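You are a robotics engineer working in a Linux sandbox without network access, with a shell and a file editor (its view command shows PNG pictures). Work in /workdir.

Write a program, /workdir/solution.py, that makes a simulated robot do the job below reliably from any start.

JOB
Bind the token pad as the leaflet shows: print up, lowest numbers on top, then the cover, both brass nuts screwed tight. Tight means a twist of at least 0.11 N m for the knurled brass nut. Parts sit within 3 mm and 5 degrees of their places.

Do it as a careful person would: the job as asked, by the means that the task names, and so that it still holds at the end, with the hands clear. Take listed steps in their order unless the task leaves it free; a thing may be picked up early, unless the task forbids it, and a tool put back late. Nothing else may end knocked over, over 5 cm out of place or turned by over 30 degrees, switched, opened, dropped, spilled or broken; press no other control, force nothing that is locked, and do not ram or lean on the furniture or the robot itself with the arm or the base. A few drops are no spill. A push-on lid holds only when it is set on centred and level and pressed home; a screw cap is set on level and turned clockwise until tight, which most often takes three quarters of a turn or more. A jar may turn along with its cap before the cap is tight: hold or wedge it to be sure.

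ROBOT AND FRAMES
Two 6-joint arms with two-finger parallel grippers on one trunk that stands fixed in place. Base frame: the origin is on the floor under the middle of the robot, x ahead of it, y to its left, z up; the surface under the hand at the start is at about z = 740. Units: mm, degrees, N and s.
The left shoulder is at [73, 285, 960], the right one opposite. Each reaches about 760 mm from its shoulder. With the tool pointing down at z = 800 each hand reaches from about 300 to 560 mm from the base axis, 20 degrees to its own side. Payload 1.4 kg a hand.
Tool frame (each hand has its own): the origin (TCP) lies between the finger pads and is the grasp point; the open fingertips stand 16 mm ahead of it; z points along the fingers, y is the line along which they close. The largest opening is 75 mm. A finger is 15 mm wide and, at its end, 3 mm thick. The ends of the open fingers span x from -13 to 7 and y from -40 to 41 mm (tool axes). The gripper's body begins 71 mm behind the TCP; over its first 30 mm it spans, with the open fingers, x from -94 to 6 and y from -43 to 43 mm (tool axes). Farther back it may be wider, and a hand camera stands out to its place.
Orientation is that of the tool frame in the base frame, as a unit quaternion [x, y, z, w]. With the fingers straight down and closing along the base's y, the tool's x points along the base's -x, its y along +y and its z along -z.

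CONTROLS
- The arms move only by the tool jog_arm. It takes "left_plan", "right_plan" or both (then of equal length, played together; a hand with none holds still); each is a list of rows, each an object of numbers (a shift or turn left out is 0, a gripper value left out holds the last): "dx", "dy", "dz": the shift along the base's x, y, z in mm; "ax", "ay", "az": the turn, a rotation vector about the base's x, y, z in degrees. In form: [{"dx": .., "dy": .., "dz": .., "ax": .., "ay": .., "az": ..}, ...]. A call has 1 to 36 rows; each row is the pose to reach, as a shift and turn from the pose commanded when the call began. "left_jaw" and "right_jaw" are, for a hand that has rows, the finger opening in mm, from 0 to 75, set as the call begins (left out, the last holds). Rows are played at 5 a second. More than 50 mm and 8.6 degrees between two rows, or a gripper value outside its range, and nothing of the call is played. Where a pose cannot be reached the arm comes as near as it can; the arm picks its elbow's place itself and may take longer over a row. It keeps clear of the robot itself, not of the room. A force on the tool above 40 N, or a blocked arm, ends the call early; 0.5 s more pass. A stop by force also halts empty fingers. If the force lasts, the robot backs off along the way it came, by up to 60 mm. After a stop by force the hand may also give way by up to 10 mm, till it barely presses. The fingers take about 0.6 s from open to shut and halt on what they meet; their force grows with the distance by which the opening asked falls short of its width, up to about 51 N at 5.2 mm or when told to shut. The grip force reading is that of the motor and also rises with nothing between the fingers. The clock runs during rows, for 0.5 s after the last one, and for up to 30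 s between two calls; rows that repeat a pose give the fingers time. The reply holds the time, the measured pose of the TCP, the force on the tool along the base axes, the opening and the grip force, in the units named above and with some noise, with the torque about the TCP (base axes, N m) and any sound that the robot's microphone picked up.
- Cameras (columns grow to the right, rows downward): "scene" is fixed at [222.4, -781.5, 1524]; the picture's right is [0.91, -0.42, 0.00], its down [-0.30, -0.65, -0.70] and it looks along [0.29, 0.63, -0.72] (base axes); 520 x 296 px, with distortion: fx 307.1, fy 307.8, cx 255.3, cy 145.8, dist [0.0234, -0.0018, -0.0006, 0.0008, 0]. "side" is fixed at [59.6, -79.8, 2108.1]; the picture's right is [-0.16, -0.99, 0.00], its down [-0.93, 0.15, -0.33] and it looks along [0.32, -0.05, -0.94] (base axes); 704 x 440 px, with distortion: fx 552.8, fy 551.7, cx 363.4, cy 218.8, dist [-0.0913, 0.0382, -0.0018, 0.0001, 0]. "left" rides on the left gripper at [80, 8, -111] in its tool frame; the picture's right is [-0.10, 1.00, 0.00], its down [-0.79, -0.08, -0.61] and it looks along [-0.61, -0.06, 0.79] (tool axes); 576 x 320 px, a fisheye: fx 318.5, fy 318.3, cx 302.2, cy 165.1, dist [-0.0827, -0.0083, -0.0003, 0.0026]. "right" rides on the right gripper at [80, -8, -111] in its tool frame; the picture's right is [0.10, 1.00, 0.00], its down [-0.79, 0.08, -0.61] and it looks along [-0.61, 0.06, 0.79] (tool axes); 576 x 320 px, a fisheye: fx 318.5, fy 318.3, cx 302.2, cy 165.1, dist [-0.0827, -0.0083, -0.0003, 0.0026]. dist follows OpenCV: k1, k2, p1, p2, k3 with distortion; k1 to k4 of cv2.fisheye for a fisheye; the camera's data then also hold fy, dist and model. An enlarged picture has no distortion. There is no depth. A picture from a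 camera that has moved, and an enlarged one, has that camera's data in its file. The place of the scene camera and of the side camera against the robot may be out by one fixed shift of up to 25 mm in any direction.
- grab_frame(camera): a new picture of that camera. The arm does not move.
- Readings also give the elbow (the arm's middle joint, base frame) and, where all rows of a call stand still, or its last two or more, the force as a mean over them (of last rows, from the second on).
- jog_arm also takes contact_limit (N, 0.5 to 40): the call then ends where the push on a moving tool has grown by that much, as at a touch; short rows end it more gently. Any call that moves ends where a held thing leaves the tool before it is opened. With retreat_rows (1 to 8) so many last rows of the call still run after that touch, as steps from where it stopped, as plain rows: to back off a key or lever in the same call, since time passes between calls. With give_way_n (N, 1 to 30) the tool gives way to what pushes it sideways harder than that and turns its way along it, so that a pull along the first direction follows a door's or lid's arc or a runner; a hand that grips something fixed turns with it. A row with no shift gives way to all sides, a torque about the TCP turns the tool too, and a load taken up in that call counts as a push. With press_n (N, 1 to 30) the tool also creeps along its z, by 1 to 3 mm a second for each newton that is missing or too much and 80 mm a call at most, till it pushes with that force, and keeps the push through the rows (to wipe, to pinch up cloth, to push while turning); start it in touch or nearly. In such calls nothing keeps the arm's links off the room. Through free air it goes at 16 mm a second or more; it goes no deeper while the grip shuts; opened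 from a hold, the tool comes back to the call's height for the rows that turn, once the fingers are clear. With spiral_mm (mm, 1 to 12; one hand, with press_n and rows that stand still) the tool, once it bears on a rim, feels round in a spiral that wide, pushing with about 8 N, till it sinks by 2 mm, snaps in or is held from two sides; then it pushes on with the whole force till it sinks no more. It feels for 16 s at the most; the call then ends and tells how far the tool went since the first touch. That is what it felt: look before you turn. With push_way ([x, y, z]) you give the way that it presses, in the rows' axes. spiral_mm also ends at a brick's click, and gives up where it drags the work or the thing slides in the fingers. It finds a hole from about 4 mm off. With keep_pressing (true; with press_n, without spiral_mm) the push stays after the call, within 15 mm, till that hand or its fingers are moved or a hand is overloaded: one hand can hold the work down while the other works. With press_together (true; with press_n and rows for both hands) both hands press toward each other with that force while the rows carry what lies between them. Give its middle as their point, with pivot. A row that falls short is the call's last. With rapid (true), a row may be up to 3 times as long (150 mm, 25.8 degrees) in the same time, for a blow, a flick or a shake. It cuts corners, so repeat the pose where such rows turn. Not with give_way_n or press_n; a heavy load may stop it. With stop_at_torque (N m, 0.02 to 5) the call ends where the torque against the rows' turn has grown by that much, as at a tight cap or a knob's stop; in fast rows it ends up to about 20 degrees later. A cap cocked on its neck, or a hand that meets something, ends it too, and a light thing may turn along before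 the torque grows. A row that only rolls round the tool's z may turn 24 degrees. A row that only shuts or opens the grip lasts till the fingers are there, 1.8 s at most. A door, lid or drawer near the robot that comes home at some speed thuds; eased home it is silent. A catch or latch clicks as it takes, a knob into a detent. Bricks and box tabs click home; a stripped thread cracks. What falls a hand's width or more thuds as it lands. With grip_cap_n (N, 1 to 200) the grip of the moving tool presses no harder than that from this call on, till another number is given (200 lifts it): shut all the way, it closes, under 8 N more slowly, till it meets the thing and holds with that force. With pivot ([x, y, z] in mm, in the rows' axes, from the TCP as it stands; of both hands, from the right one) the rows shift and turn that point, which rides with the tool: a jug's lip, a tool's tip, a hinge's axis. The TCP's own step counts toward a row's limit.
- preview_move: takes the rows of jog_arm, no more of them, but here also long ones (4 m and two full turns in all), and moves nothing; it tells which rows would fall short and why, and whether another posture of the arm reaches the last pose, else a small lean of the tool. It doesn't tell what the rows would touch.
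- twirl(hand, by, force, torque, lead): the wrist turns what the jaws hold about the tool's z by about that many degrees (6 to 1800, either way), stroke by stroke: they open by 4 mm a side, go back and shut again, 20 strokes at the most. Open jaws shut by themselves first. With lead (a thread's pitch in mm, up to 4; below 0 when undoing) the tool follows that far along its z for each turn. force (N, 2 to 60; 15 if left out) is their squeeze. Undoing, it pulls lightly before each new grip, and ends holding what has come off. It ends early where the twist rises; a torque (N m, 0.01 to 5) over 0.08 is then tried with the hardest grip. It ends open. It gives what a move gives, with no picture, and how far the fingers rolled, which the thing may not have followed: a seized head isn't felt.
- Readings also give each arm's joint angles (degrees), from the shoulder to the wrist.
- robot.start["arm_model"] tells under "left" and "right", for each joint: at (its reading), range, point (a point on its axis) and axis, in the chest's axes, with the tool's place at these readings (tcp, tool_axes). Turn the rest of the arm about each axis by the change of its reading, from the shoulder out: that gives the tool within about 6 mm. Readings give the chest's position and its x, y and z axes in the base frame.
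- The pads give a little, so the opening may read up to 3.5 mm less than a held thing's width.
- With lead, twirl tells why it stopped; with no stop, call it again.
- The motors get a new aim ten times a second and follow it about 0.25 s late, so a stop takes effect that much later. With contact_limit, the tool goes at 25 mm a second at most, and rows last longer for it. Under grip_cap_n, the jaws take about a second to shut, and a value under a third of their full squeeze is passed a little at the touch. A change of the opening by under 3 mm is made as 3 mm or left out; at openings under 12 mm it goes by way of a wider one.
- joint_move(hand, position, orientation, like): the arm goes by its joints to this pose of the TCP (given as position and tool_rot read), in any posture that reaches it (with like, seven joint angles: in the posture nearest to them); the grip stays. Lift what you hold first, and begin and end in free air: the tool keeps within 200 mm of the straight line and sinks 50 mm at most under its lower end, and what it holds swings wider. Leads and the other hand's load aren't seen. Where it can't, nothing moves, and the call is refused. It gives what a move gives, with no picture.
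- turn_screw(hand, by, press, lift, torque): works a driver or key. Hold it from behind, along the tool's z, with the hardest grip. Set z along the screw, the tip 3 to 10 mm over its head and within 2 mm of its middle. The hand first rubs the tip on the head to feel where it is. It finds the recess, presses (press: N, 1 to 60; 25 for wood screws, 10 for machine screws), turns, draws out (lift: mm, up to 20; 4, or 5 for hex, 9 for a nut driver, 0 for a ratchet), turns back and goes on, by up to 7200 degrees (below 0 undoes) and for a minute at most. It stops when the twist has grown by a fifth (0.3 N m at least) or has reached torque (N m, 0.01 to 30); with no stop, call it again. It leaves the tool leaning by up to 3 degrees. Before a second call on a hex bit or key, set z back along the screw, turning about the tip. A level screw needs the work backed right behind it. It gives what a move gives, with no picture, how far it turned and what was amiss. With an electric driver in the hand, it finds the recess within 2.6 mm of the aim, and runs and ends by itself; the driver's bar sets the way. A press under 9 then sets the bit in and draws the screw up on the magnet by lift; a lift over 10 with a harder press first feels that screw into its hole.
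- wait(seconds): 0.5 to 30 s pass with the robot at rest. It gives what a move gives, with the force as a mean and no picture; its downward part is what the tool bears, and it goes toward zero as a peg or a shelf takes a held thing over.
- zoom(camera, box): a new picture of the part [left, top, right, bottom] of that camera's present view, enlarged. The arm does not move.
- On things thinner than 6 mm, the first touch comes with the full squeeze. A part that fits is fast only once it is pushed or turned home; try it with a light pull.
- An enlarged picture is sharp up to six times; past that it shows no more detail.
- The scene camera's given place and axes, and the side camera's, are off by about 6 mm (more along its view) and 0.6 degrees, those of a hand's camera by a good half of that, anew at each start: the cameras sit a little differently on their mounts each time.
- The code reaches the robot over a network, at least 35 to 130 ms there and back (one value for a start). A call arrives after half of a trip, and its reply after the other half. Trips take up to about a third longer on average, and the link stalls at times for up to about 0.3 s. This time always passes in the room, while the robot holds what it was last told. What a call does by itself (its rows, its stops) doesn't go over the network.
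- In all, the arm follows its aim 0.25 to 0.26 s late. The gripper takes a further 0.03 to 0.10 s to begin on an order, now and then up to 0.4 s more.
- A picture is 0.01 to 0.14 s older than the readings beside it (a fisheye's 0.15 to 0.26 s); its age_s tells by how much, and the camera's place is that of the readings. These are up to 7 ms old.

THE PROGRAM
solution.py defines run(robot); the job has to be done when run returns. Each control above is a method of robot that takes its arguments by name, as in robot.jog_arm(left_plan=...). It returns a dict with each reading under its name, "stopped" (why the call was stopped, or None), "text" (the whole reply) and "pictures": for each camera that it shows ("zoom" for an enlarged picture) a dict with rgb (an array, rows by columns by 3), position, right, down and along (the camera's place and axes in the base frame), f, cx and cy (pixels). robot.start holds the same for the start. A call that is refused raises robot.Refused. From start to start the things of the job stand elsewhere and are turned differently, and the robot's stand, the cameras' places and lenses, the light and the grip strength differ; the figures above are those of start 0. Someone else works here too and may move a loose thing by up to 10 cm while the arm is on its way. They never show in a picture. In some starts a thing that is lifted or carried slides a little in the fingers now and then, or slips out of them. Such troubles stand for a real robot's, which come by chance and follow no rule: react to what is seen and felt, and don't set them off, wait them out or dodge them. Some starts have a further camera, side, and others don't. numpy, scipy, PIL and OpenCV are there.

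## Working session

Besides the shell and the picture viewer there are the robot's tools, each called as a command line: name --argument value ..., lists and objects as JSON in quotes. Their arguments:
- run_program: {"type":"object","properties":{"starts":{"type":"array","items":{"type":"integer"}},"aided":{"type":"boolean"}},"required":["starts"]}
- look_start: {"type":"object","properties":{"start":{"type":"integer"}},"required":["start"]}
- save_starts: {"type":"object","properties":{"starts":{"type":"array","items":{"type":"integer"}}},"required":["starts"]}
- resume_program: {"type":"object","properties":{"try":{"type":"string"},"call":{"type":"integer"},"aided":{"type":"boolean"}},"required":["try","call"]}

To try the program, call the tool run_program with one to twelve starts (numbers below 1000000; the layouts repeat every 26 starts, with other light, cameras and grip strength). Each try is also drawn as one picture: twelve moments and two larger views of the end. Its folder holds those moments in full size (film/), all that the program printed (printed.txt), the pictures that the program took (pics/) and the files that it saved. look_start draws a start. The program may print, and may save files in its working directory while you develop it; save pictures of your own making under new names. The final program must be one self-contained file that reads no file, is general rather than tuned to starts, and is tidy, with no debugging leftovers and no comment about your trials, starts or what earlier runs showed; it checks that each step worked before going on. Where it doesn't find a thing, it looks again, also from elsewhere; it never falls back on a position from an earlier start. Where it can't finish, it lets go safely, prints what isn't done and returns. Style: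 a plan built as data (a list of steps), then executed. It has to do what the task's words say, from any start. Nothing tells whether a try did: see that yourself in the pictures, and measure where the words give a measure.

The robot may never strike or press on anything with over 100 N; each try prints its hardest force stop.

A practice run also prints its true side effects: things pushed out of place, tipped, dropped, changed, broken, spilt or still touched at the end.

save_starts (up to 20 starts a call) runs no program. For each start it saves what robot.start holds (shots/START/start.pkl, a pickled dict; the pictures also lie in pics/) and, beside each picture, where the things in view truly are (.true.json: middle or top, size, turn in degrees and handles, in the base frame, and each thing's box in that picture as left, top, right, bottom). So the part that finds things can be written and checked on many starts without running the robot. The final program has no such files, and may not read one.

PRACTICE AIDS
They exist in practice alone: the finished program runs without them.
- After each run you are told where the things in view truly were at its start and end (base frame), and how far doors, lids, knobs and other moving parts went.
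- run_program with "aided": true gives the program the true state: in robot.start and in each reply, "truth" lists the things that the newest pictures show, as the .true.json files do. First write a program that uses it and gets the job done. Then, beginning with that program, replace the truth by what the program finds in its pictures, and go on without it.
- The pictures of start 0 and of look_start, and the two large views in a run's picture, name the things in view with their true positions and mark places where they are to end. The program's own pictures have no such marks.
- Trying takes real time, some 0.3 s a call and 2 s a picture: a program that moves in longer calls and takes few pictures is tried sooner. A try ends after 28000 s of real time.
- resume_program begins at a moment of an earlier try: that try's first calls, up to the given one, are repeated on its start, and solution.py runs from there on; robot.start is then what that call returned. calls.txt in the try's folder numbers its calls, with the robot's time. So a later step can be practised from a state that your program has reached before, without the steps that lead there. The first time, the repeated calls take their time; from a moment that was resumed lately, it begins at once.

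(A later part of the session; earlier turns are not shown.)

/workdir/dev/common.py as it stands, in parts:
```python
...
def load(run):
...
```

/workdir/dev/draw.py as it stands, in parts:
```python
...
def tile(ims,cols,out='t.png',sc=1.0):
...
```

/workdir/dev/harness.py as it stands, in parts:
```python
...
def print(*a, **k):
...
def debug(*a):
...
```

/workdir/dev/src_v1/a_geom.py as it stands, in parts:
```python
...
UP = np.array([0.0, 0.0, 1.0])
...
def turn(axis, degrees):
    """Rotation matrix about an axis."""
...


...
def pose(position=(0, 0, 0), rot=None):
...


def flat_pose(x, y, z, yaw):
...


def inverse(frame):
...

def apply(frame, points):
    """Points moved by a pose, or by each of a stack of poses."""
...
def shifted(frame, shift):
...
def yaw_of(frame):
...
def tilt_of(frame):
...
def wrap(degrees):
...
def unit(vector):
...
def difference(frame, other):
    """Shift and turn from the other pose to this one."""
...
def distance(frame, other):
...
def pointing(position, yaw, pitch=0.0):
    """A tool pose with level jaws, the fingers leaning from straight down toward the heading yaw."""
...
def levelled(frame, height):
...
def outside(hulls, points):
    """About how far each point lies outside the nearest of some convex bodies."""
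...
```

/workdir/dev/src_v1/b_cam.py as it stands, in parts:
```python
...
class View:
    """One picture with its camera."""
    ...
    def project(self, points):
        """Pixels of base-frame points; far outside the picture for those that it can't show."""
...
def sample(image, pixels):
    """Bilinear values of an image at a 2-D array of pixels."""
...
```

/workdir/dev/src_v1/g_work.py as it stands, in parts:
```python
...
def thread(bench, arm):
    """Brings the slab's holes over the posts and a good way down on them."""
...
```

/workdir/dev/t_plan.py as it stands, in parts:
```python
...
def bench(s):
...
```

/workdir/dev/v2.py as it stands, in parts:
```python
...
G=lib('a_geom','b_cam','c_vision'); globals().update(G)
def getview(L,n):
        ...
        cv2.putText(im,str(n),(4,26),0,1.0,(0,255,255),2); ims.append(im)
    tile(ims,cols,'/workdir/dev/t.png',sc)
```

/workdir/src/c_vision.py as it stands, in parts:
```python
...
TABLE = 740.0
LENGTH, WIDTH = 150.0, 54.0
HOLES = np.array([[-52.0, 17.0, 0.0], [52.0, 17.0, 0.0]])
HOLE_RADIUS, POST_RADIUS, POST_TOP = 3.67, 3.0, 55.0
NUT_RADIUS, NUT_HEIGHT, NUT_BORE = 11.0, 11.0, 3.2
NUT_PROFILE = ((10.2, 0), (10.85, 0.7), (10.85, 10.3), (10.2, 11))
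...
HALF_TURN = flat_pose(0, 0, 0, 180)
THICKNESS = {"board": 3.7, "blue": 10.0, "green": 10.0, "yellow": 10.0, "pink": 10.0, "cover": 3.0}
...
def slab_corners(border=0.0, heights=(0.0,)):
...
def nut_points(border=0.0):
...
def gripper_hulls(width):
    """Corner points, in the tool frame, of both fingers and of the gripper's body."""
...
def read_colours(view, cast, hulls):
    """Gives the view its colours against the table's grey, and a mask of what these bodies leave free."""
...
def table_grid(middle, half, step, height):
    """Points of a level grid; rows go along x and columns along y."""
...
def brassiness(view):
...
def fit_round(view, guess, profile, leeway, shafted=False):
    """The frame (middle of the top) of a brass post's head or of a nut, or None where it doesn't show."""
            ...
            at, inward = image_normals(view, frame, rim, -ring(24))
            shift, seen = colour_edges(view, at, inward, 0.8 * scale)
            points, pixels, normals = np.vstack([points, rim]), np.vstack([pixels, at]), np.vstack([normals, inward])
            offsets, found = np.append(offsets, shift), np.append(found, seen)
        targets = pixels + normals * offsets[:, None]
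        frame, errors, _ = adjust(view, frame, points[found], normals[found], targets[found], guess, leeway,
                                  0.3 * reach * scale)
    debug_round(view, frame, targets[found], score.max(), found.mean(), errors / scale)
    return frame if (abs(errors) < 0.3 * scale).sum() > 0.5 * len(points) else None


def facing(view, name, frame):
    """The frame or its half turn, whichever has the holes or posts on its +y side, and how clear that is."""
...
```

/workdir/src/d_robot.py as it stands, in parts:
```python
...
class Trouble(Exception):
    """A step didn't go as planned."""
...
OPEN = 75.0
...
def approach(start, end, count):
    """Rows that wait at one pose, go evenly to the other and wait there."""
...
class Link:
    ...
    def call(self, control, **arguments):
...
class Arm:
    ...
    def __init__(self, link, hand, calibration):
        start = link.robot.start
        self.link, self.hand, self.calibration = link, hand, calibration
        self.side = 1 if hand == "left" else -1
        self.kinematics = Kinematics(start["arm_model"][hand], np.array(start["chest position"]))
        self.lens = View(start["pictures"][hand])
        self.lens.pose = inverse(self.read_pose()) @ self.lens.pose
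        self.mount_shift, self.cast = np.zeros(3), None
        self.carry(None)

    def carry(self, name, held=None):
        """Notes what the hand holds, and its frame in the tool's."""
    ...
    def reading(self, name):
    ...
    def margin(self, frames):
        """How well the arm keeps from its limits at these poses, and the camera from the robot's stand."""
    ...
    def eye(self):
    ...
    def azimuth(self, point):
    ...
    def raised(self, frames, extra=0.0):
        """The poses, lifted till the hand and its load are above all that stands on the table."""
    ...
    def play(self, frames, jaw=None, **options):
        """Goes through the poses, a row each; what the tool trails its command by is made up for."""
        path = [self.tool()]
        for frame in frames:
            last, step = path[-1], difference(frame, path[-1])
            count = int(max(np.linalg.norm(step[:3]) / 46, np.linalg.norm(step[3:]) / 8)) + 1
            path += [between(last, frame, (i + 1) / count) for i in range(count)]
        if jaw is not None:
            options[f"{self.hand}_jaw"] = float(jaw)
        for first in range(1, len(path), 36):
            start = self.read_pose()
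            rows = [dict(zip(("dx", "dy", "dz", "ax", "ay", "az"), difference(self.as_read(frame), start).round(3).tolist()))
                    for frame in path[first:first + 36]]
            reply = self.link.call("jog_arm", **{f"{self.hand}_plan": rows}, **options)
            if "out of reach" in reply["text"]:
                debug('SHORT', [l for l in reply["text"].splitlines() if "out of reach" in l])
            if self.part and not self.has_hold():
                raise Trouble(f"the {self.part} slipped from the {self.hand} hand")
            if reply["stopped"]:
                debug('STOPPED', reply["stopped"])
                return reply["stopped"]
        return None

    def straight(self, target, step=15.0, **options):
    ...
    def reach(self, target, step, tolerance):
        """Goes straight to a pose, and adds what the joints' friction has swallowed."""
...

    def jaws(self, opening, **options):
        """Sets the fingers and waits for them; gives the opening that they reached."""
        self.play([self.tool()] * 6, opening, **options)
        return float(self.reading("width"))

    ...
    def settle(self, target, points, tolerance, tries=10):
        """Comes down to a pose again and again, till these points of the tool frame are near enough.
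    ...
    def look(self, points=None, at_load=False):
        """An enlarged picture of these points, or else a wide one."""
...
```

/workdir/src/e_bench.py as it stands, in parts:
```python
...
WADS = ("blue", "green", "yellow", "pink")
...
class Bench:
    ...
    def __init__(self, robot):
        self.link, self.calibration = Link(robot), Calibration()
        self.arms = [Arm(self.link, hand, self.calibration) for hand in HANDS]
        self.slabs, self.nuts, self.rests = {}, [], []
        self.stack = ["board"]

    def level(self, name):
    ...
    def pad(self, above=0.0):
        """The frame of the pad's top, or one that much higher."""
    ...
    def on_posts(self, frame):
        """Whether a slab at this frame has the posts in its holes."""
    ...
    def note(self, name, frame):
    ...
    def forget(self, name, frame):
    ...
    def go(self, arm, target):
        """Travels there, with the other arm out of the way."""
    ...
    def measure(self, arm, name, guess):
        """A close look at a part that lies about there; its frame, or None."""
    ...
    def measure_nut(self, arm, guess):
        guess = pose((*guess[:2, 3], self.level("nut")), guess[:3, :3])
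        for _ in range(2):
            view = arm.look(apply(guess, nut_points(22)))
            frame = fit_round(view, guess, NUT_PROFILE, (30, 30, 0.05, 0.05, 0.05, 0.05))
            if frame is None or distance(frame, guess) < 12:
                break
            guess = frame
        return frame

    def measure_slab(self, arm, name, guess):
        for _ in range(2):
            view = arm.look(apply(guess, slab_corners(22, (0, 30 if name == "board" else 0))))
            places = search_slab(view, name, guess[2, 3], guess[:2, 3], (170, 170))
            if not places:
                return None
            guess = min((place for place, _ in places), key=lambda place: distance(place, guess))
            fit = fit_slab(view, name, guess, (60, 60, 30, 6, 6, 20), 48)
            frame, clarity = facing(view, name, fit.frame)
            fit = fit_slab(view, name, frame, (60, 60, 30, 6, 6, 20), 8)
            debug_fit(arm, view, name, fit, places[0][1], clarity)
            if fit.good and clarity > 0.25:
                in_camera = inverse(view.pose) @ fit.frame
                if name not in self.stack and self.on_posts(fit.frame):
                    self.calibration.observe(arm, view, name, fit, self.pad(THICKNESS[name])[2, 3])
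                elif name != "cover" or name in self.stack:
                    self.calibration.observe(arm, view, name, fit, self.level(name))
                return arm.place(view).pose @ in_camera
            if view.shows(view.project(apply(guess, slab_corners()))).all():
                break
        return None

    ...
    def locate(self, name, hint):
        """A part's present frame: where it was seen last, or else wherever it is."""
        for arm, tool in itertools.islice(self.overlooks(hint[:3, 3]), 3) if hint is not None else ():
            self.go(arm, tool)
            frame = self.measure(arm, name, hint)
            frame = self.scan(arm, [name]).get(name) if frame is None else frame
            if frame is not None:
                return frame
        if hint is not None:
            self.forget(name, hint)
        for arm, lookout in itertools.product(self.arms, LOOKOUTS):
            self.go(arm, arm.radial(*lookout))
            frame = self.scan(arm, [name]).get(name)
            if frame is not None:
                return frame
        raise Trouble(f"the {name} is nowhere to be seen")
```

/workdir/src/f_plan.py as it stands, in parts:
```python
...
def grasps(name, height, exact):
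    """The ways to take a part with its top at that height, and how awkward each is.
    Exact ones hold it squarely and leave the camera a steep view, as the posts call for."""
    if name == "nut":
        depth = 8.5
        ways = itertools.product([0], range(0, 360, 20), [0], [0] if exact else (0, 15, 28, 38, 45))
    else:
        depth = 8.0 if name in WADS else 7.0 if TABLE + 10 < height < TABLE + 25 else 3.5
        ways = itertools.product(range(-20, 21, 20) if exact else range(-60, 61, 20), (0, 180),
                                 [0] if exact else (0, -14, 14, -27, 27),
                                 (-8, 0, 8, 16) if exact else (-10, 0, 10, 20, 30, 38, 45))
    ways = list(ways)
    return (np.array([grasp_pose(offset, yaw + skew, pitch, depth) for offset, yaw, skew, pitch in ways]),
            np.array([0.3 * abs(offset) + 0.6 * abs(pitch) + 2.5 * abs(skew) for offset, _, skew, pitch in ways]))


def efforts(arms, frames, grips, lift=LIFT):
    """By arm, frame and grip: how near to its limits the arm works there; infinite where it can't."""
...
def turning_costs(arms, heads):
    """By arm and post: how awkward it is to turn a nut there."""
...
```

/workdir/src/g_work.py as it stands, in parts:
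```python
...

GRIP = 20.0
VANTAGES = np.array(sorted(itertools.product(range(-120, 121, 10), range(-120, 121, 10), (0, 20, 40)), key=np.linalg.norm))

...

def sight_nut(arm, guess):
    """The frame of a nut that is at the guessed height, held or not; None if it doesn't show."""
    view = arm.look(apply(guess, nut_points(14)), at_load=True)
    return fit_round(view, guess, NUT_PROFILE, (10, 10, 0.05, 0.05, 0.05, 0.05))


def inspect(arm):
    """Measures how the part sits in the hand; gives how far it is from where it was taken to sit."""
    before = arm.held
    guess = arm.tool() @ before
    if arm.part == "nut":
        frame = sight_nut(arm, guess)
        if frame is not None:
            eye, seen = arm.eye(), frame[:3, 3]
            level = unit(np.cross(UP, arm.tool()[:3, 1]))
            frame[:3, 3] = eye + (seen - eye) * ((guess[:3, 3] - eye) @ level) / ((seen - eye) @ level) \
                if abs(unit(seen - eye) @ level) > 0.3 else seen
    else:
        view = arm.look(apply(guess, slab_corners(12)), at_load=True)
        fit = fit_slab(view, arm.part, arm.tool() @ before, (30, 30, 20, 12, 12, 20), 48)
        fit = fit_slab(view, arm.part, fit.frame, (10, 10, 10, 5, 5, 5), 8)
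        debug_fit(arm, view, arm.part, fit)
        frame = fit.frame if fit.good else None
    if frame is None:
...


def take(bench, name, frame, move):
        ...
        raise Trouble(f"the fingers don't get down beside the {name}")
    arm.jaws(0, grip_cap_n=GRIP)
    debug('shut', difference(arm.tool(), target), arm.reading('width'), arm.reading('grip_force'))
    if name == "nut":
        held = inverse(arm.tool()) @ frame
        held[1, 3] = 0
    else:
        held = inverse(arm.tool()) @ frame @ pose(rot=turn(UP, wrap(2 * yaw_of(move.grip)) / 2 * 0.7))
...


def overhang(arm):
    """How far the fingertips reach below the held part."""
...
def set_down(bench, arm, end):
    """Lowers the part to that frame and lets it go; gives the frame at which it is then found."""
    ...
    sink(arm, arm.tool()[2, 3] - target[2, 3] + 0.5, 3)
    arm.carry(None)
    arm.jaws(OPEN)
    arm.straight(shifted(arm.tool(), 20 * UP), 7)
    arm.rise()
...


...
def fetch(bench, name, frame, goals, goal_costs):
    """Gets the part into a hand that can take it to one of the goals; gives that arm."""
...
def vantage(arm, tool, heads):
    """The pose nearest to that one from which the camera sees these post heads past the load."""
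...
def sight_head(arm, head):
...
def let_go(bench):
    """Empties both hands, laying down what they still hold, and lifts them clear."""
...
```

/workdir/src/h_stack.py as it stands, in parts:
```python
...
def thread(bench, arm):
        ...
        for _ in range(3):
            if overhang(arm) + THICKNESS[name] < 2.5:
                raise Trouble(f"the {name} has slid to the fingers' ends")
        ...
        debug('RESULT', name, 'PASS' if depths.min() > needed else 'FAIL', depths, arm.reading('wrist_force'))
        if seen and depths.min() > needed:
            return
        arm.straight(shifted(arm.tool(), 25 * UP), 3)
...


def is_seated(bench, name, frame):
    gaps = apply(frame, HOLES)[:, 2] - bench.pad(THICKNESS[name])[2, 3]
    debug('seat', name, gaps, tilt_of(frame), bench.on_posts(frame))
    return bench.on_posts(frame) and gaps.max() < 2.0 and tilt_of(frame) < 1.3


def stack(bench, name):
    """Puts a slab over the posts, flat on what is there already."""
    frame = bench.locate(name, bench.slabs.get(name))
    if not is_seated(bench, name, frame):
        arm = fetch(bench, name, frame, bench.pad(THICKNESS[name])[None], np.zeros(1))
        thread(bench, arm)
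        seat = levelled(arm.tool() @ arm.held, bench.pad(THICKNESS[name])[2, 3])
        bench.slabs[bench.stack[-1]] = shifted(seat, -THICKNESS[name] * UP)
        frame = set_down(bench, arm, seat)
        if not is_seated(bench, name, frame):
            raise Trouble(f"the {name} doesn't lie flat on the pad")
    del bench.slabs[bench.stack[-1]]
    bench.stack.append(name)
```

```bash
cd /workdir/dev && cat > t_nut.py <<'E'
from v2 import *
import sys
np.set_printoptions(suppress=True,precision=2,linewidth=190)
S={}
def dr(view,frame,targets,score,found,errors): S.update(frame=frame,score=score,found=found,errors=errors,targets=targets)
G['debug_round']=dr
data=[]
for run in sys.argv[1:]:
    L=load(run)
    for n,(a,k,r) in enumerate(L):
        if not r.get('rounds'): continue
        v=getview(L,n); f=v.pose@r['rounds'][0]
        if abs(f[2,3]-795)<0.25 and tilt_of(f)<0.2 : continue
        held=v.width<24
        kind='table' if abs(f[2,3]-751)<1 else 'held' if held else 'post'
        data.append((run,n,kind,f,v.pose,v.tool,v.width,v.cast,L[n][2]['view']['hulls'],L[n][2]['pictures']['zoom']))
pickle.dump(data,open('nuts.pkl','wb')); print(len(data), collections.Counter(d[2] for d in data))
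E
python3 t_nut.py 033_start0 033_start2 033_start4 033_start5 033_start8 033_start11
cat > t_nut2.py <<'E'
from v2 import *
np.set_printoptions(suppress=True,precision=2,linewidth=190)
S={}
def dr(view,frame,targets,score,found,errors): S.update(frame=frame,score=score,found=found,errors=errors,targets=targets)
G['debug_round']=dr
data=pickle.load(open('nuts.pkl','rb'))
def mk(d):
    run,n,kind,f,vp,tool,w,cast,hulls,p=d
    p=dict(p); p['rgb']=cv2.imread(p['file'])[:,:,::-1].copy(); v=View(p); v.pose=vp
    return read_colours(v,cast,[apply(tool,h) for h in hulls])
if __name__=='__main__':
  for kind in sys.argv[1].split(','):
    rows=collections.defaultdict(list)
    for d in data:
        if d[2]!=kind: continue
        v=mk(d); S.clear()
        g=fit_round(v,d[3],NUT_PROFILE,eval(sys.argv[2]))
        if not S: rows[d[0]].append(f'{d[1]}:--'); continue
        F=S['frame']
        val=F[2,3] if kind!='held' else apply(inverse(d[5]),F[:3,3])[2]
        rows[d[0]].append(f"{d[1]}:{val%100:.1f}{'' if g is not None else '!'}"+(f"/{tilt_of(F):.0f}" if len(sys.argv)>3 else ''))
    for k,v in rows.items(): print(kind,k,' '.join(v))
E
python3 t_nut2.py table,post,held "(10,10,10,.05,.05,.05)"
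```

```text
389 Counter({'table': 155, 'post': 132, 'held': 102})
table 033_start0 12:50.5! 28:47.6 35:49.5 39:50.3 78:48.9 85:45.5 439:48.8 442:50.4 445:51.7 462:50.8 465:48.7 468:49.8 506:49.9! 509:50.3! 513:55.7! 517:49.8! 523:45.7
table 033_start2 18:45.6 27:50.5 34:49.8 38:50.2 63:50.5 72:50.4 73:50.6 80:49.8 415:50.8 418:50.9 422:50.9 441:51.7 444:50.3 447:49.7 746:51.2 749:51.9 752:52.2 768:52.1 772:48.3 775:49.8
table 033_start4 14:47.9 15:52.8 28:51.8 36:51.1 37:50.0 42:53.6 53:46.9 60:48.5 68:47.1 76:49.3 428:49.4 431:49.7 434:47.6 453:49.1 461:47.2 465:48.2 479:53.3 483:51.5 486:51.3 682:50.6 685:52.5 688:52.9 706:53.4 710:50.6 714:51.5
table 033_start5 14:50.7 26:50.5 34:49.3 35:50.1 40:53.2 61:49.5 68:43.5 75:47.4 82:48.5 556:50.0 559:49.7 563:49.2 601:52.3 608:51.3 611:51.4 614:51.6 727:49.6 730:52.2 733:51.8 751:52.2 755:51.7 758:51.6 795:50.9 839:52.0 842:51.5 845:51.4 885:52.2
table 033_start8 21:46.9 29:48.9 37:48.6 57:52.3 70:45.9 77:47.4 78:49.0 85:52.6 481:49.5 485:50.6 501:49.8 504:51.2 507:51.4 525:50.7 530:49.3 533:49.8 555:51.2 563:50.9 567:51.1 570:49.7
table 033_start11 16:48.1 31:47.0 40:45.1 45:46.9 58:48.3 64:46.7 72:47.4 73:49.3 81:45.5 86:47.6 421:49.6 424:50.0 427:50.9 449:50.3 452:48.8 455:49.2 475:51.8 482:52.4 485:51.9 488:51.6 510:52.4 518:52.2 521:51.7 524:51.4 671:46.9 674:48.2 677:49.2 697:51.2 700:49.3 703:50.8 718:47.3 719:48.0 722:47.5 725:49.1 742:48.3 747:49.4 750:49.2 787:49.7 794:47.0 797:48.8 800:48.8 837:48.3 844:47.8 847:46.8 850:49.1 886:47.6
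post 033_start0 528:0.1 532:5.3 537:1.5 541:4.3! 546:2.4 550:4.3! 555:3.8 559:5.2! 564:1.2 568:5.2! 573:1.2 577:5.2! 582:2.9! 586:5.3!
post 033_start2 473:4.1 480:2.3 488:0.9 495:0.9 502:0.1 509:99.0 516:98.9 523:97.3 530:95.8 537:97.1 592:94.6! 599:99.0 603:97.9! 610:96.7 665:97.7! 671:96.1 675:96.8 683:96.8 737:96.0 800:3.7 808:2.5 815:1.5 822:1.8 829:0.1 837:100.0 844:98.8 851:98.0 858:97.0 865:97.7 872:97.0 891:0.3! 904:1.8 908:97.4 921:1.4 925:97.2 932:96.5 991:98.8
post 033_start4 509:1.9 517:0.4 524:0.0 530:2.9 534:1.0 544:99.6 550:2.8 554:0.3 561:98.8 569:99.1 578:98.1 587:97.7 596:97.0 603:99.2 607:97.2 615:99.0 651:98.3 749:4.4 756:1.9 763:1.5 771:99.9 778:0.7 785:99.3 792:98.7 799:98.1 806:97.3 813:96.7 821:96.4 848:98.0
post 033_start5 638:3.7 649:0.9 656:3.6 660:2.2 668:3.5 677:2.0! 684:2.4 688:1.4 696:99.6! 703:3.6 707:2.9 715:2.5! 722:0.8! 799:4.6 803:1.0 811:99.8 820:0.4 829:98.5 836:98.9!
post 033_start8 599:2.0 606:2.3 610:4.1 617:4.0 624:2.9 628:4.3 637:1.8 644:1.5 648:2.1 657:0.8 666:99.9 673:99.6 677:1.1 684:1.5 691:3.0 695:1.1 704:0.2
post 033_start11 558:4.1! 566:2.7 574:2.9 582:1.9 590:0.7 599:100.0 608:99.2 617:97.8 626:97.5 635:0.2 662:98.5 666:98.0 691:98.4 714:98.5 791:98.1 841:97.4
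held 033_start0 451:8.2! 454:7.6 475:5.7! 478:5.2 483:6.7 488:6.3 495:7.5! 498:9.6!
held 033_start2 431:7.4 434:7.4 455:6.9 458:5.9 464:5.9 468:5.7 758:5.5 761:5.9 781:5.6 784:4.8 791:4.2 795:4.6!
held 033_start4 440:7.0 443:6.6 446:6.9 492:7.2 495:6.7 499:6.1 504:5.6 696:4.4! 699:4.5 721:4.7! 724:5.2 734:4.4 740:4.2 744:5.2!
held 033_start5 570:6.2 573:4.9 580:4.3 584:4.8 589:6.1 592:5.5! 620:7.3 623:5.0 628:5.4 633:6.1 741:6.3! 744:6.2! 764:5.6 767:5.1 772:4.5! 777:4.2 782:4.5! 787:6.0 852:6.0 856:5.2 861:6.1 866:7.5 871:5.7 877:5.8
held 033_start8 515:7.1 518:6.6 541:5.4 544:4.3! 547:6.5 576:4.5 579:3.9! 589:6.2 594:3.6
held 033_start11 436:8.4 439:8.7 462:4.3! 465:5.2! 468:4.8 497:4.1 500:4.8! 503:4.5 530:4.9 533:4.7 541:9.0! 545:5.0! 549:8.4 553:5.3! 684:7.2 732:6.6 735:6.9 756:6.3 759:5.6 764:5.6 769:6.0 774:5.7 779:6.4 807:6.7 810:6.0 815:6.5 820:6.4 825:6.6 830:6.8 856:6.2 859:5.8 864:5.8 869:7.6 874:5.5 879:8.5
```

```bash
cd /workdir/dev && cat > t_nut3.py <<'E'
from t_nut2 import *
sel=[a.split(':') for a in sys.argv[1:]]
ims=[]
for s,n in sel:
    d=next(d for d in data if d[0].endswith('start'+s) and d[1]==int(n)); v=mk(d); S.clear()
    g=fit_round(v,d[3],NUT_PROFILE,(10,10,10,.05,.05,.05))
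    im=(255*(v.rgb[:,:,::-1]/255.)**(1/1.3)).astype(np.uint8).copy()
    im2=np.dstack([brassiness(v)*255]*3).astype(np.uint8); im2[v.free==0]=im2[v.free==0]//2+[100,0,0]
    for i in (im,im2):
        for p in S.get('targets',[]): cv2.circle(i,(int(p[0]*16),int(p[1]*16)),30,(255,0,255),-1,cv2.LINE_AA,4)
    c=v.project(d[3][:3,3]).astype(int); 
    def crop(i): return cv2.getRectSubPix(i,(300,300),(float(c[0]),float(c[1])))
    o=np.vstack([crop(im),crop(im2)]); cv2.putText(o,f'{s}:{n}',(4,22),0,0.8,(0,255,255),2); ims.append(o)
tile(ims,6,'/workdir/dev/t.png',0.72)
E
python3 t_nut3.py 0:541 0:550 0:475 0:451 2:603 2:891 4:744 4:696 5:677 5:715 11:462 11:541
```

```text
(no output)
```

View /workdir/dev/t.png

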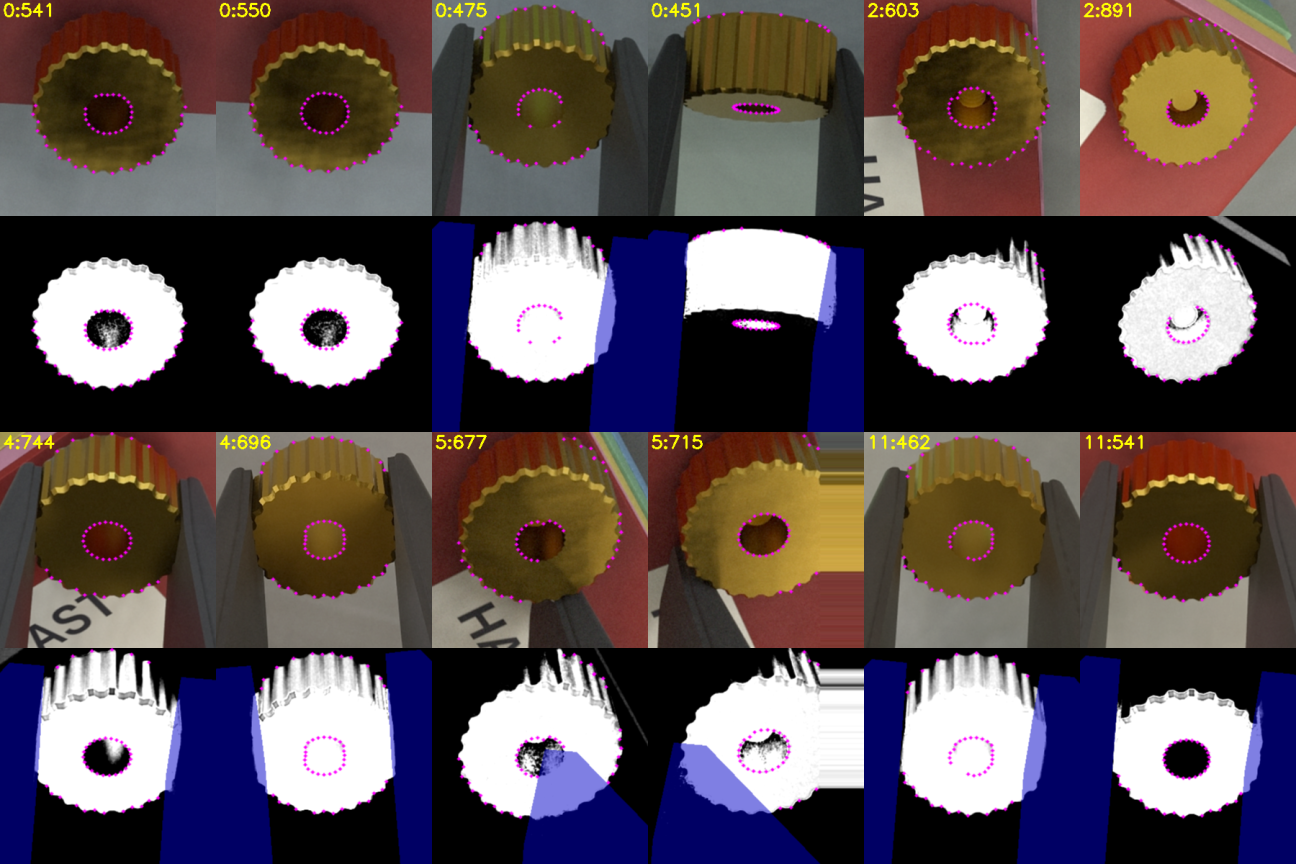

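```bash
cd /workdir && grep -h -B12 -A12 "yellow isn't where" runs/033_start2/dbg.txt | grep "fit .*yellow" | cut -c1-130; cp -r src dev/src_v2
python3 - <<'E'
import re
def sub(f,a,b,n=1):
    s=open(f).read(); assert s.count(a)>=1,(f,a); open(f,'w').write(s.replace(a,b) if n==0 else s.replace(a,b,n))
# ---- vision
f='src/c_vision.py'
sub(f,'''    return frame if (abs(errors) < 0.3 * scale).sum() > 0.5 * len(points) else None
''','''    tolerance, share = (0.3, 0.5) if shafted else (0.45, 0.33)
    return frame if (abs(errors) < tolerance * scale).sum() > share * len(points) else None


def fit_nut(view, guess, normal=UP):
    """The frame of a nut near the guess, or None. Its size tells its distance but roughly, so it is moved
    along the line of sight toward the plane with that normal in which the guess lies."""
    frame = fit_round(view, guess, NUT_PROFILE, (30, 30, 10, 0.05, 0.05, 0.05))
    if frame is None or abs(frame[2, 3] - guess[2, 3]) > 14:
        return None
    sight = frame[:3, 3] - view.pose[:3, 3]
    slope, gap = unit(sight) @ normal, (guess - frame)[:3, 3] @ normal
    return shifted(frame, unit(sight) * gap * slope / (slope ** 2 + 35 ** 2 / (sight @ sight)))


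def search_pad(view, pad):
    """The rough frames of the nuts on the pad, loose or on its posts."""
    grid = apply(pad, table_grid((0, 0), (LENGTH / 2 + 14, WIDTH / 2 + 14), 1.0, NUT_HEIGHT + 2))
    radii = np.hypot(*np.mgrid[-10:11, -10:11])
    face = ((radii > 4) & (radii < 10)).astype(np.float32)
    score = cv2.filter2D(sample(brassiness(view), view.project(grid)), -1, face / face.sum())
    nuts = []
    while score.max() > 0.6:
        peak = grid[np.unravel_index(score.argmax(), score.shape)]
        nuts.append(pose(peak))
        score[np.linalg.norm(grid - peak, axis=2) < 21] = 0
    return nuts
''')
# ---- robot
f='src/d_robot.py'
sub(f,'''        self.mount_shift, self.cast = np.zeros(3), None
''','''        self.mount_shift, self.cast, self.pushed = np.zeros(3), None, 0.0
''')
sub(f,'''                debug('STOPPED', reply["stopped"])
''','''                debug('STOPPED', reply["stopped"])
                self.pushed = 0.0
''')
sub(f,'''    def jaws(self, opening, **options):''','''    def push(self, depth):
        """Keeps the command that far below the tool, which then bears down with about 0.9 N a millimetre."""
        if abs(depth - self.pushed) > 1:
            shift, self.pushed = (self.pushed - depth) * UP, depth
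            self.straight(shifted(self.tool(), shift), 4)

    def jaws(self, opening, **options):''')
# ---- bench
f='src/e_bench.py'
sub(f,'''        self.stack = ["board"]
''','''        self.stack, self.turns = ["board"], [0.0, 0.0]
''')
sub(f,'''        guess = pose((*guess[:2, 3], self.level("nut")), guess[:3, :3])
        for _ in range(2):
            view = arm.look(apply(guess, nut_points(22)))
            frame = fit_round(view, guess, NUT_PROFILE, (30, 30, 0.05, 0.05, 0.05, 0.05))
            if frame is None or distance(frame, guess) < 12:
                break
            guess = frame
        return frame
''','''        on_pad = guess[2, 3] > self.level("nut") + 25
        level = self.pad(NUT_HEIGHT)[2, 3] if on_pad else self.level("nut")
        for _ in range(2):
            guess = levelled(guess, level)
            frame = fit_nut(arm.look(apply(guess, nut_points(10 if on_pad else 22))), guess)
            if frame is None or distance(frame, guess) < 12:
                break
            guess = frame
        return None if frame is None else levelled(frame, level)
''')
sub(f,'''            frame, clarity = facing(view, name, fit.frame)
''','''            frame, clarity = facing(view, name, fit.frame)
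            if name in self.stack[1:]:
                frame, clarity = (frame if frame[:3, 0] @ self.pad()[:3, 0] > 0 else frame @ HALF_TURN), 1.0
''')
sub(f,'''        if hint is not None:
            self.forget(name, hint)
''','''        if hint is not None and name not in self.stack:
            self.forget(name, hint)
''')
# ---- plan
f='src/f_plan.py'
sub(f,"        depth = 8.5\n","        depth = 7.5\n")
sub(f,"depth = 8.0 if name in WADS else 7.0 if TABLE + 10 < height < TABLE + 25 else 3.5","depth = 8.0 if name in WADS else 5.0 if TABLE + 10 < height < TABLE + 25 else 3.5")
# ---- work
f='src/g_work.py'
s=open(f).read()
a=s.index('def sight_nut'); b=s.index('    else:\n        view = arm.look(apply(guess, slab_corners(12))')
s=s[:a]+'''def sight_nut(arm, guess, normal=UP):
    return fit_nut(arm.look(apply(guess, nut_points(14)), at_load=True), guess, normal)


def inspect(arm):
    """Measures how the part sits in the hand; gives how far it is from where it was taken to sit."""
    before = arm.held
    guess = arm.tool() @ before
    if arm.part == "nut":
        frame = sight_nut(arm, guess, unit(np.cross(UP, arm.tool()[:3, 1])))
'''+s[b:]
open(f,'w').write(s)
sub(f,'''    arm.jaws(0, grip_cap_n=GRIP)
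    debug('shut\'''','''    arm.jaws(0, grip_cap_n=HARD_GRIP if name == "nut" else GRIP)
    debug('shut\'''')
sub(f,'''        held = inverse(arm.tool()) @ frame
        held[1, 3] = 0
''','''        seen = sight_nut(arm, frame)
        held = inverse(arm.tool()) @ (frame if seen is None else seen)
''')
sub(f,"GRIP = 20.0\n","GRIP, HARD_GRIP = 20.0, 200.0\n")
sub(f,'''        arm.carry(None)
        if arm.reading("width") < OPEN - 4:''','''        arm.carry(None)
        arm.push(0)
        if arm.reading("width") < OPEN - 4:''')
# ---- stack
f='src/h_stack.py'
sub(f,"if overhang(arm) + THICKNESS[name] < 2.5:","if overhang(arm) + THICKNESS[name] < min(2.5, THICKNESS[name] / 3):")
sub(f,'''        if seen and depths.min() > needed:
''','''        if seen and depths.min() > min(needed, posts[2, 3] - bench.pad()[2, 3] - overhang(arm) - 2):
''')
s=open(f).read()
a=s.index('def is_seated')
s=s[:a]+'''def is_seated(bench, name, frame):
    gaps = apply(frame, HOLES)[:, 2] - bench.pad(THICKNESS[name])[2, 3]
    debug('seat', name, gaps, tilt_of(frame), bench.on_posts(frame))
    return bench.on_posts(frame) and gaps.max() < 2.2 and tilt_of(frame) < 1.6


def rub_down(bench, name, frame):
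    """Rubs a slab that hangs on the posts to and fro with the fingertips, so that it drops; gives its frame."""
    spot, heads = apply(frame, (0, 9, 0)), bench.heads()
    tools = np.array([pointing(spot + 16 * UP, yaw_of(frame) + yaw) for yaw in range(0, 360, 30)])
    tools = tools[[outside(gripper_hulls(0), apply(inverse(tool), heads)).min() > 4 for tool in tools]]
    costs = efforts(bench.arms, tools, np.eye(4)[None], 40)[..., 0]
    if not np.isfinite(costs).any():
        return frame
    hand, way = np.unravel_index(costs.argmin(), costs.shape)
    arm, across = bench.arms[hand], levelled(frame, 0)[:3, 1]
    bench.go(arm, arm.raised(tools[way]))
    arm.jaws(0, grip_cap_n=GRIP)
    arm.straight(shifted(tools[way], 6 * UP), 5)
    arm.straight(shifted(tools[way], -6 * UP), 2)
    arm.play([shifted(arm.tool(), 17 * np.sin(angle) * across) for angle in np.radians(np.arange(20, 721, 20))])
    arm.straight(shifted(arm.tool(), 25 * UP), 6)
    let_go(bench)
    return bench.locate(name, frame)


def rubbed_flat(bench, name, frame):
    for _ in range(2):
        if bench.on_posts(frame) and not is_seated(bench, name, frame):
            frame = rub_down(bench, name, frame)
    return frame


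def stack(bench, name):
    """Puts a slab over the posts, flat on what is there already."""
    frame = rubbed_flat(bench, name, bench.locate(name, bench.slabs.get(name)))
    if not is_seated(bench, name, frame):
        arm = fetch(bench, name, frame, bench.pad(THICKNESS[name])[None], np.zeros(1))
        thread(bench, arm)
        seat = levelled(arm.tool() @ arm.held, bench.pad(THICKNESS[name])[2, 3])
        bench.slabs[bench.stack[-1]] = shifted(seat, -THICKNESS[name] * UP)
        if not is_seated(bench, name, rubbed_flat(bench, name, set_down(bench, arm, seat))):
            raise Trouble(f"the {name} doesn't lie flat on the pad")
    del bench.slabs[bench.stack[-1]]
    bench.stack.append(name)
'''
open(f,'w').write(s)
E
cat > src/i_nuts.py <<'E'


# ------------------------------------------------------------------- nuts

THREAD_START = TABLE + POST_TOP - 2.2 + NUT_HEIGHT
PITCH = 1.0
STROKE = 180.0
HOLD_DOWN = 26.0        # the press that keeps the pad from turning along with a tight nut
FLEX = 0.14             # how much lower the tool reads for each newton of that press


def rolled(frame, centre, degrees):
    """The pose, turned clockwise about the upright through that point."""
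    return pose(centre, turn(UP, -degrees)) @ pose(-centre) @ frame


def roll_range(arm, centre):
    """The headings between which the hand can turn clockwise about a nut there."""
    ends = []
    for way in (1, -1):
        yaws = arm.azimuth(centre) + way * np.arange(0, 112, 4)
        tools = np.array([[pointing(centre + rise * UP, yaw) for yaw in yaws] for rise in (4, 24)])
        ends.append(yaws[max(np.cumprod(arm.margin(tools).min(0) > 4).sum() - 1, 0)])
    return ends


def hand_heading(arm, centre):
    middle = arm.azimuth(centre)
    return middle + wrap(yaw_of(arm.tool()) + 180 - middle)


def nut_top(bench, post):
    """The height of a nut's top, by the turns that it has made."""
    return max(THREAD_START - PITCH * bench.turns[post], bench.pad(NUT_HEIGHT)[2, 3])


def nuts_on_posts(bench):
    """Looks the pad over; gives the tops of the nuts on its posts, by post, and notes the loose ones."""
    cover = bench.locate("cover", bench.pad())
    arm = min(bench.arms, key=lambda arm: distance(arm.tool(), cover))
    bench.nuts, found = [nut for nut in bench.nuts if nut[2, 3] < cover[2, 3]], {}
    for guess in search_pad(arm.look(apply(cover, slab_corners(16, (0, 18)))), cover):
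        nut = sight_nut(arm, guess)
        if nut is None:
            continue
        sight = nut[:3, 3] - arm.eye()
        for post, hole in enumerate(apply(cover, HOLES)):
            top = arm.eye() + sight * ((hole - arm.eye())[:2] @ sight[:2]) / (sight[:2] @ sight[:2])
            debug('on post', post, top - hole)
            if np.linalg.norm((top - hole)[:2]) < 4 and 6 < top[2] - hole[2] < 24:
                found[post] = top
                break
        else:
            bench.note("nut", levelled(nut, bench.pad(NUT_HEIGHT)[2, 3]))
    return found


def set_nut(bench, arm, post):
    """Sets the held nut on the post's end; gives its middle. Once there it may have caught the thread,
    so the hand keeps hold of it but doesn't lift it again."""
    for _ in range(4):
        head = bench.heads()[post]
        tool = pointing(head, arm.azimuth(head) + 60)
        over = shifted(tool, head + (NUT_HEIGHT + 18) * UP - (tool @ arm.held)[:3, 3])
        bench.go(arm, vantage(arm, over, head[None]))
        if inspect(arm) is None or overhang(arm) + NUT_HEIGHT < 1.5:
            raise Trouble("the nut doesn't sit well in the fingers")
        seen = sight_head(arm, head)
        if seen is not None and np.linalg.norm(seen - head) < 8:
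            break
        if bench.measure(arm, "cover", bench.pad()) is None:
            bench.locate("cover", bench.pad())
    else:
        raise Trouble("the post can't be made out")
    for _ in range(3):
        arm.settle(shifted(tool, seen + (NUT_HEIGHT + 4) * UP - (tool @ arm.held)[:3, 3]), arm.held[None, :3, 3], 0.5)
        slid = inspect(arm)
        if slid is not None and slid < 1.2:
            break
    goal = shifted(arm.tool(), -12 * UP)
    arm.straight(goal, 1.2)
    debug('RESULT nut', seen + NUT_HEIGHT * UP - (arm.tool() @ arm.held)[:3, 3], arm.reading('wrist_force'))
    arm.pushed, bench.turns[post] = max(arm.tool()[2, 3] - goal[2, 3], 0), 0.0
    centre = np.array([*(arm.tool() @ arm.held)[:2, 3], THREAD_START])
    arm.carry(None)
    return centre


def turn_back(arm, centre):
    """Lets the nut go, lifts the fingers off it and turns back for the next stroke."""
    arm.push(0)
    now = hand_heading(arm, centre)
    span = min(STROKE, 90 * ((roll_range(arm, centre)[0] + 6 - now) // 90))
    above = pointing(centre + 24 * UP, now)
    turning = [rolled(above, centre, -angle) for angle in np.linspace(0, span, int(abs(span) / 7.7) + 2)]
    arm.play([arm.tool()] * 2 + approach(arm.tool(), above, 2) + turning + turning[-1:], 44)


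def grip_nut(arm, centre):
    """Takes the nut on a post by its upper half, from above; gives its middle."""
    nut = sight_nut(arm, pose(centre))
    if nut is None or distance(nut, pose(centre)) > 14:
        raise Trouble("the nut isn't on its post")
    middle = np.array([*nut[:2, 3], centre[2]])
    target = pointing(middle + 11.5 * UP, hand_heading(arm, centre))
    arm.reach(target, 4, 2.0)
    width = arm.jaws(0, grip_cap_n=HARD_GRIP)
    debug('regrip', middle - centre, difference(arm.tool(), target)[:3], width)
    if not -5 < width - 2 * NUT_RADIUS < 3:
        raise Trouble("the fingers have missed the nut")
    return middle


def roll(bench, arm, post, centre, degrees, **options):
    """Turns the gripped nut clockwise; gives its middle, and whether the turn was cut short."""
    tool, before = arm.tool(), hand_heading(arm, centre)
    angles = np.linspace(0, degrees, max(int(degrees / 7.7) + 2, 4))[1:]
    stopped = arm.play([rolled(tool, centre, angle) for angle in angles], **options)
    turned = before - hand_heading(arm, centre)
    bench.turns[post] += turned / 360
    drift = (arm.tool() - rolled(tool, centre, turned))[:2, 3]
    return np.array([*centre[:2] + drift, nut_top(bench, post)]), stopped


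def twist(arm, count):
    """The torque that the hand turns clockwise with, as a mean of so many readings."""
    moments = [arm.reading("moment")[2]]
    for _ in range(count - 1):
        arm.link.call("wait", seconds=0.5)
        moments.append(arm.reading("moment")[2])
    return np.mean(moments)


def tighten(bench, arm, post, centre, room, idle):
    """Turns on in small steps, holding the pad down through the nut; gives its middle and whether it is
    tight, which is when the torque exceeds that of the freely running nut by enough."""
    for _ in range(3):
        arm.push(arm.pushed + np.clip(HOLD_DOWN - arm.reading("wrist_force")[2], 0, 16))
    rising = 0
    for _ in range(int(room // 10)):
        centre = roll(bench, arm, post, centre, 10)[0]
        gap = arm.tool()[2, 3] + FLEX * arm.reading("wrist_force")[2] - 16 - bench.pad()[2, 3]
        torque = twist(arm, 1) - idle
        torque = twist(arm, 6) - idle if torque > 0.05 else torque
        debug('tighten', round(bench.turns[post], 2), 'torque', round(torque, 3), 'gap', round(gap, 1), arm.reading('width'), arm.reading('wrist_force'), arm.tool()[:3, 3])
        if gap < 1.5:
            break   # fingertips that rub on the cover would falsify the torque
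        if torque > max(0.18 - 0.01 * rising, 0.13):
            return centre, True
        rising += torque > 0.08
    return centre, False


def run_down(bench, arm, post, centre):
    """Turns the gripped nut stroke by stroke till it is tight."""
    idle, free_turns = [0.08], (THREAD_START - bench.pad(NUT_HEIGHT)[2, 3]) / PITCH - 0.6
    for _ in range(24):
        last = max(roll_range(arm, centre)[1], arm.azimuth(centre) - STROKE / 2 - 6)
        span, stopped = min(hand_heading(arm, centre) - last, 360 * (free_turns - bench.turns[post])), True
        if span > 15:
            arm.push(11)
            centre, stopped = roll(bench, arm, post, centre, span, stop_at_torque=0.14)
            debug('stroke', round(span), round(bench.turns[post], 2), centre, arm.tool()[2, 3].round(1), arm.reading('width'), arm.reading('wrist_force'), arm.reading('moment'))
            idle += [] if stopped else [twist(arm, 2)]
        room = hand_heading(arm, centre) - last
        if room > 30:
            centre, tight = tighten(bench, arm, post, centre, room, np.median(idle))
            if tight:
                return
        turn_back(arm, centre)
        centre = grip_nut(arm, centre)
    raise Trouble("the nut turns and turns without getting tight")


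def screw(bench, post):
    """Screws a nut tight on that post."""
    top = nuts_on_posts(bench).get(post)
    costs = turning_costs(bench.arms, bench.heads()[[post]])
    if top is None:
        hint = min(bench.nuts, key=lambda nut: distance(nut, bench.pad()), default=None)
        goals = np.array([flat_pose(*bench.heads()[post] + NUT_HEIGHT * UP, yaw) for yaw in range(0, 360, 20)])
        arm = fetch(bench, "nut", bench.locate("nut", hint), goals, costs)
        centre = set_nut(bench, arm, post)
    else:
        arm, centre = bench.arms[costs.argmin()], np.array([*top[:2], nut_top(bench, post)])
        bench.go(arm, pointing(centre + 30 * UP, min(roll_range(arm, centre)[0], arm.azimuth(centre) + STROKE / 2)))
        centre = grip_nut(arm, centre)
    run_down(bench, arm, post, centre)
    let_go(bench)
    top = nuts_on_posts(bench).get(post)
    if top is None or top[2] > bench.slabs["cover"][2, 3] + NUT_HEIGHT + 3:
        raise Trouble("the nut isn't down on the cover")
E
sed -i 's/^        span, stopped = min(hand_heading(arm, centre) - last, 360 \* (free_turns - bench.turns\[post\])), True/        span = min(hand_heading(arm, centre) - last, 360 * (free_turns - bench.turns[post]))/' src/i_nuts.py
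./mk.sh; cd dev; cat > t_pad.py <<'E'
from v2 import *
np.set_printoptions(suppress=True,precision=1,linewidth=190)
for run in sys.argv[1:]:
    L=load(run); o=[]
    for n,(a,k,r) in enumerate(L):
        for name,F in r.get('fits',[]):
            if name!='cover': continue
            F=r['view']['pose']@F
            if abs(F[2,3]-786.7)>2.5 or r['view']['width']<60: continue
            v=getview(L,n); o.append(f"{n}:"+''.join(str(apply(inverse(F),g[:3,3])[:2].round().astype(int)) for g in search_pad(v,F)))
    print(run,' '.join(o))
E
python3 t_pad.py 033_start0 033_start2 033_start4 033_start5 033_start8 033_start11
```

```text
166 fit left yellow True [1. 1. 1. 1. 1. 1.] [467.86  51.25 752.2 ] -65.55 tilt 0.07 [0.98 0.64]
170 fit right yellow True [1. 1. 1. 1. 1. 1.] [467.94  52.95 750.68] -65.58 tilt 0.23 [0.95 0.58]
173 fit right yellow True [0.04 0.71 0.57 0.18 1.   0.  ] [405.04  22.4  749.68] -65.02 tilt 0.42 [0.53 0.5 ]
178 fit left yellow True [1. 1. 1. 1. 1. 1.] [405.95  22.59 750.32] -64.94 tilt 0.23 [0.98 0.64]
183 fit right yellow True [0.96 1.   1.   1.   1.   1.  ] [406.15  22.16 750.03] -65.02 tilt 0.29 [0.97 0.61]
186 fit right yellow True [0.83 0.96 1.   1.   1.   1.  ] [405.69  22.54 749.8 ] -64.98 tilt 0.19 [0.97 0.58]
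192 fit right yellow True [0.79 1.   0.52 0.66 1.   1.  ] [403.53  20.32 827.8 ] -65.1 tilt 0.61 []
033_start0 394: 397: 400: 403: 431: 435: 527: 536:[-50  17] 545:[-50  17] 554:[-50  17] 563:[-50  17] 572:[-50  17] 581:[-50  17]
033_start2 335: 338: 341: 344: 371: 374: 377: 380: 406: 410: 598:[-51  20] 670:[-51  20] 736:[-51  20] 741:[-51  20] 890:[50 18][-52  19] 894:[50 19][-52  19] 898:[51 18][-51  20] 903:[-52  18][50 18] 912:[50 19][-52  19] 916:[51 18][-51  19] 920:[-52  18][50 18] 990:[50 17][-52  18]
033_start4 420: 424: 456: 472: 529:[-54  16] 549:[-53  16] 602:[-50  15] 650:[-50  16] 655:[-50  16] 847:[53 16][-50  16]
033_start5 548: 552: 604: 655:[-54  15] 683:[-54  15] 702:[-53  15] 721: 798:[-53  15] 835:[-50  15]
033_start8 436: 439: 442: 445: 472: 476: 494: 558: 605:[-55  17] 623:[-55  17] 643:[-54  16] 672:[-53  16] 690:[-53  16]
033_start11 412: 416: 478: 514: 661:[-53  15] 665:[-52  15] 690:[-52  15] 713:[-52  15] 790:[-52  15] 840:[-53  15]
```

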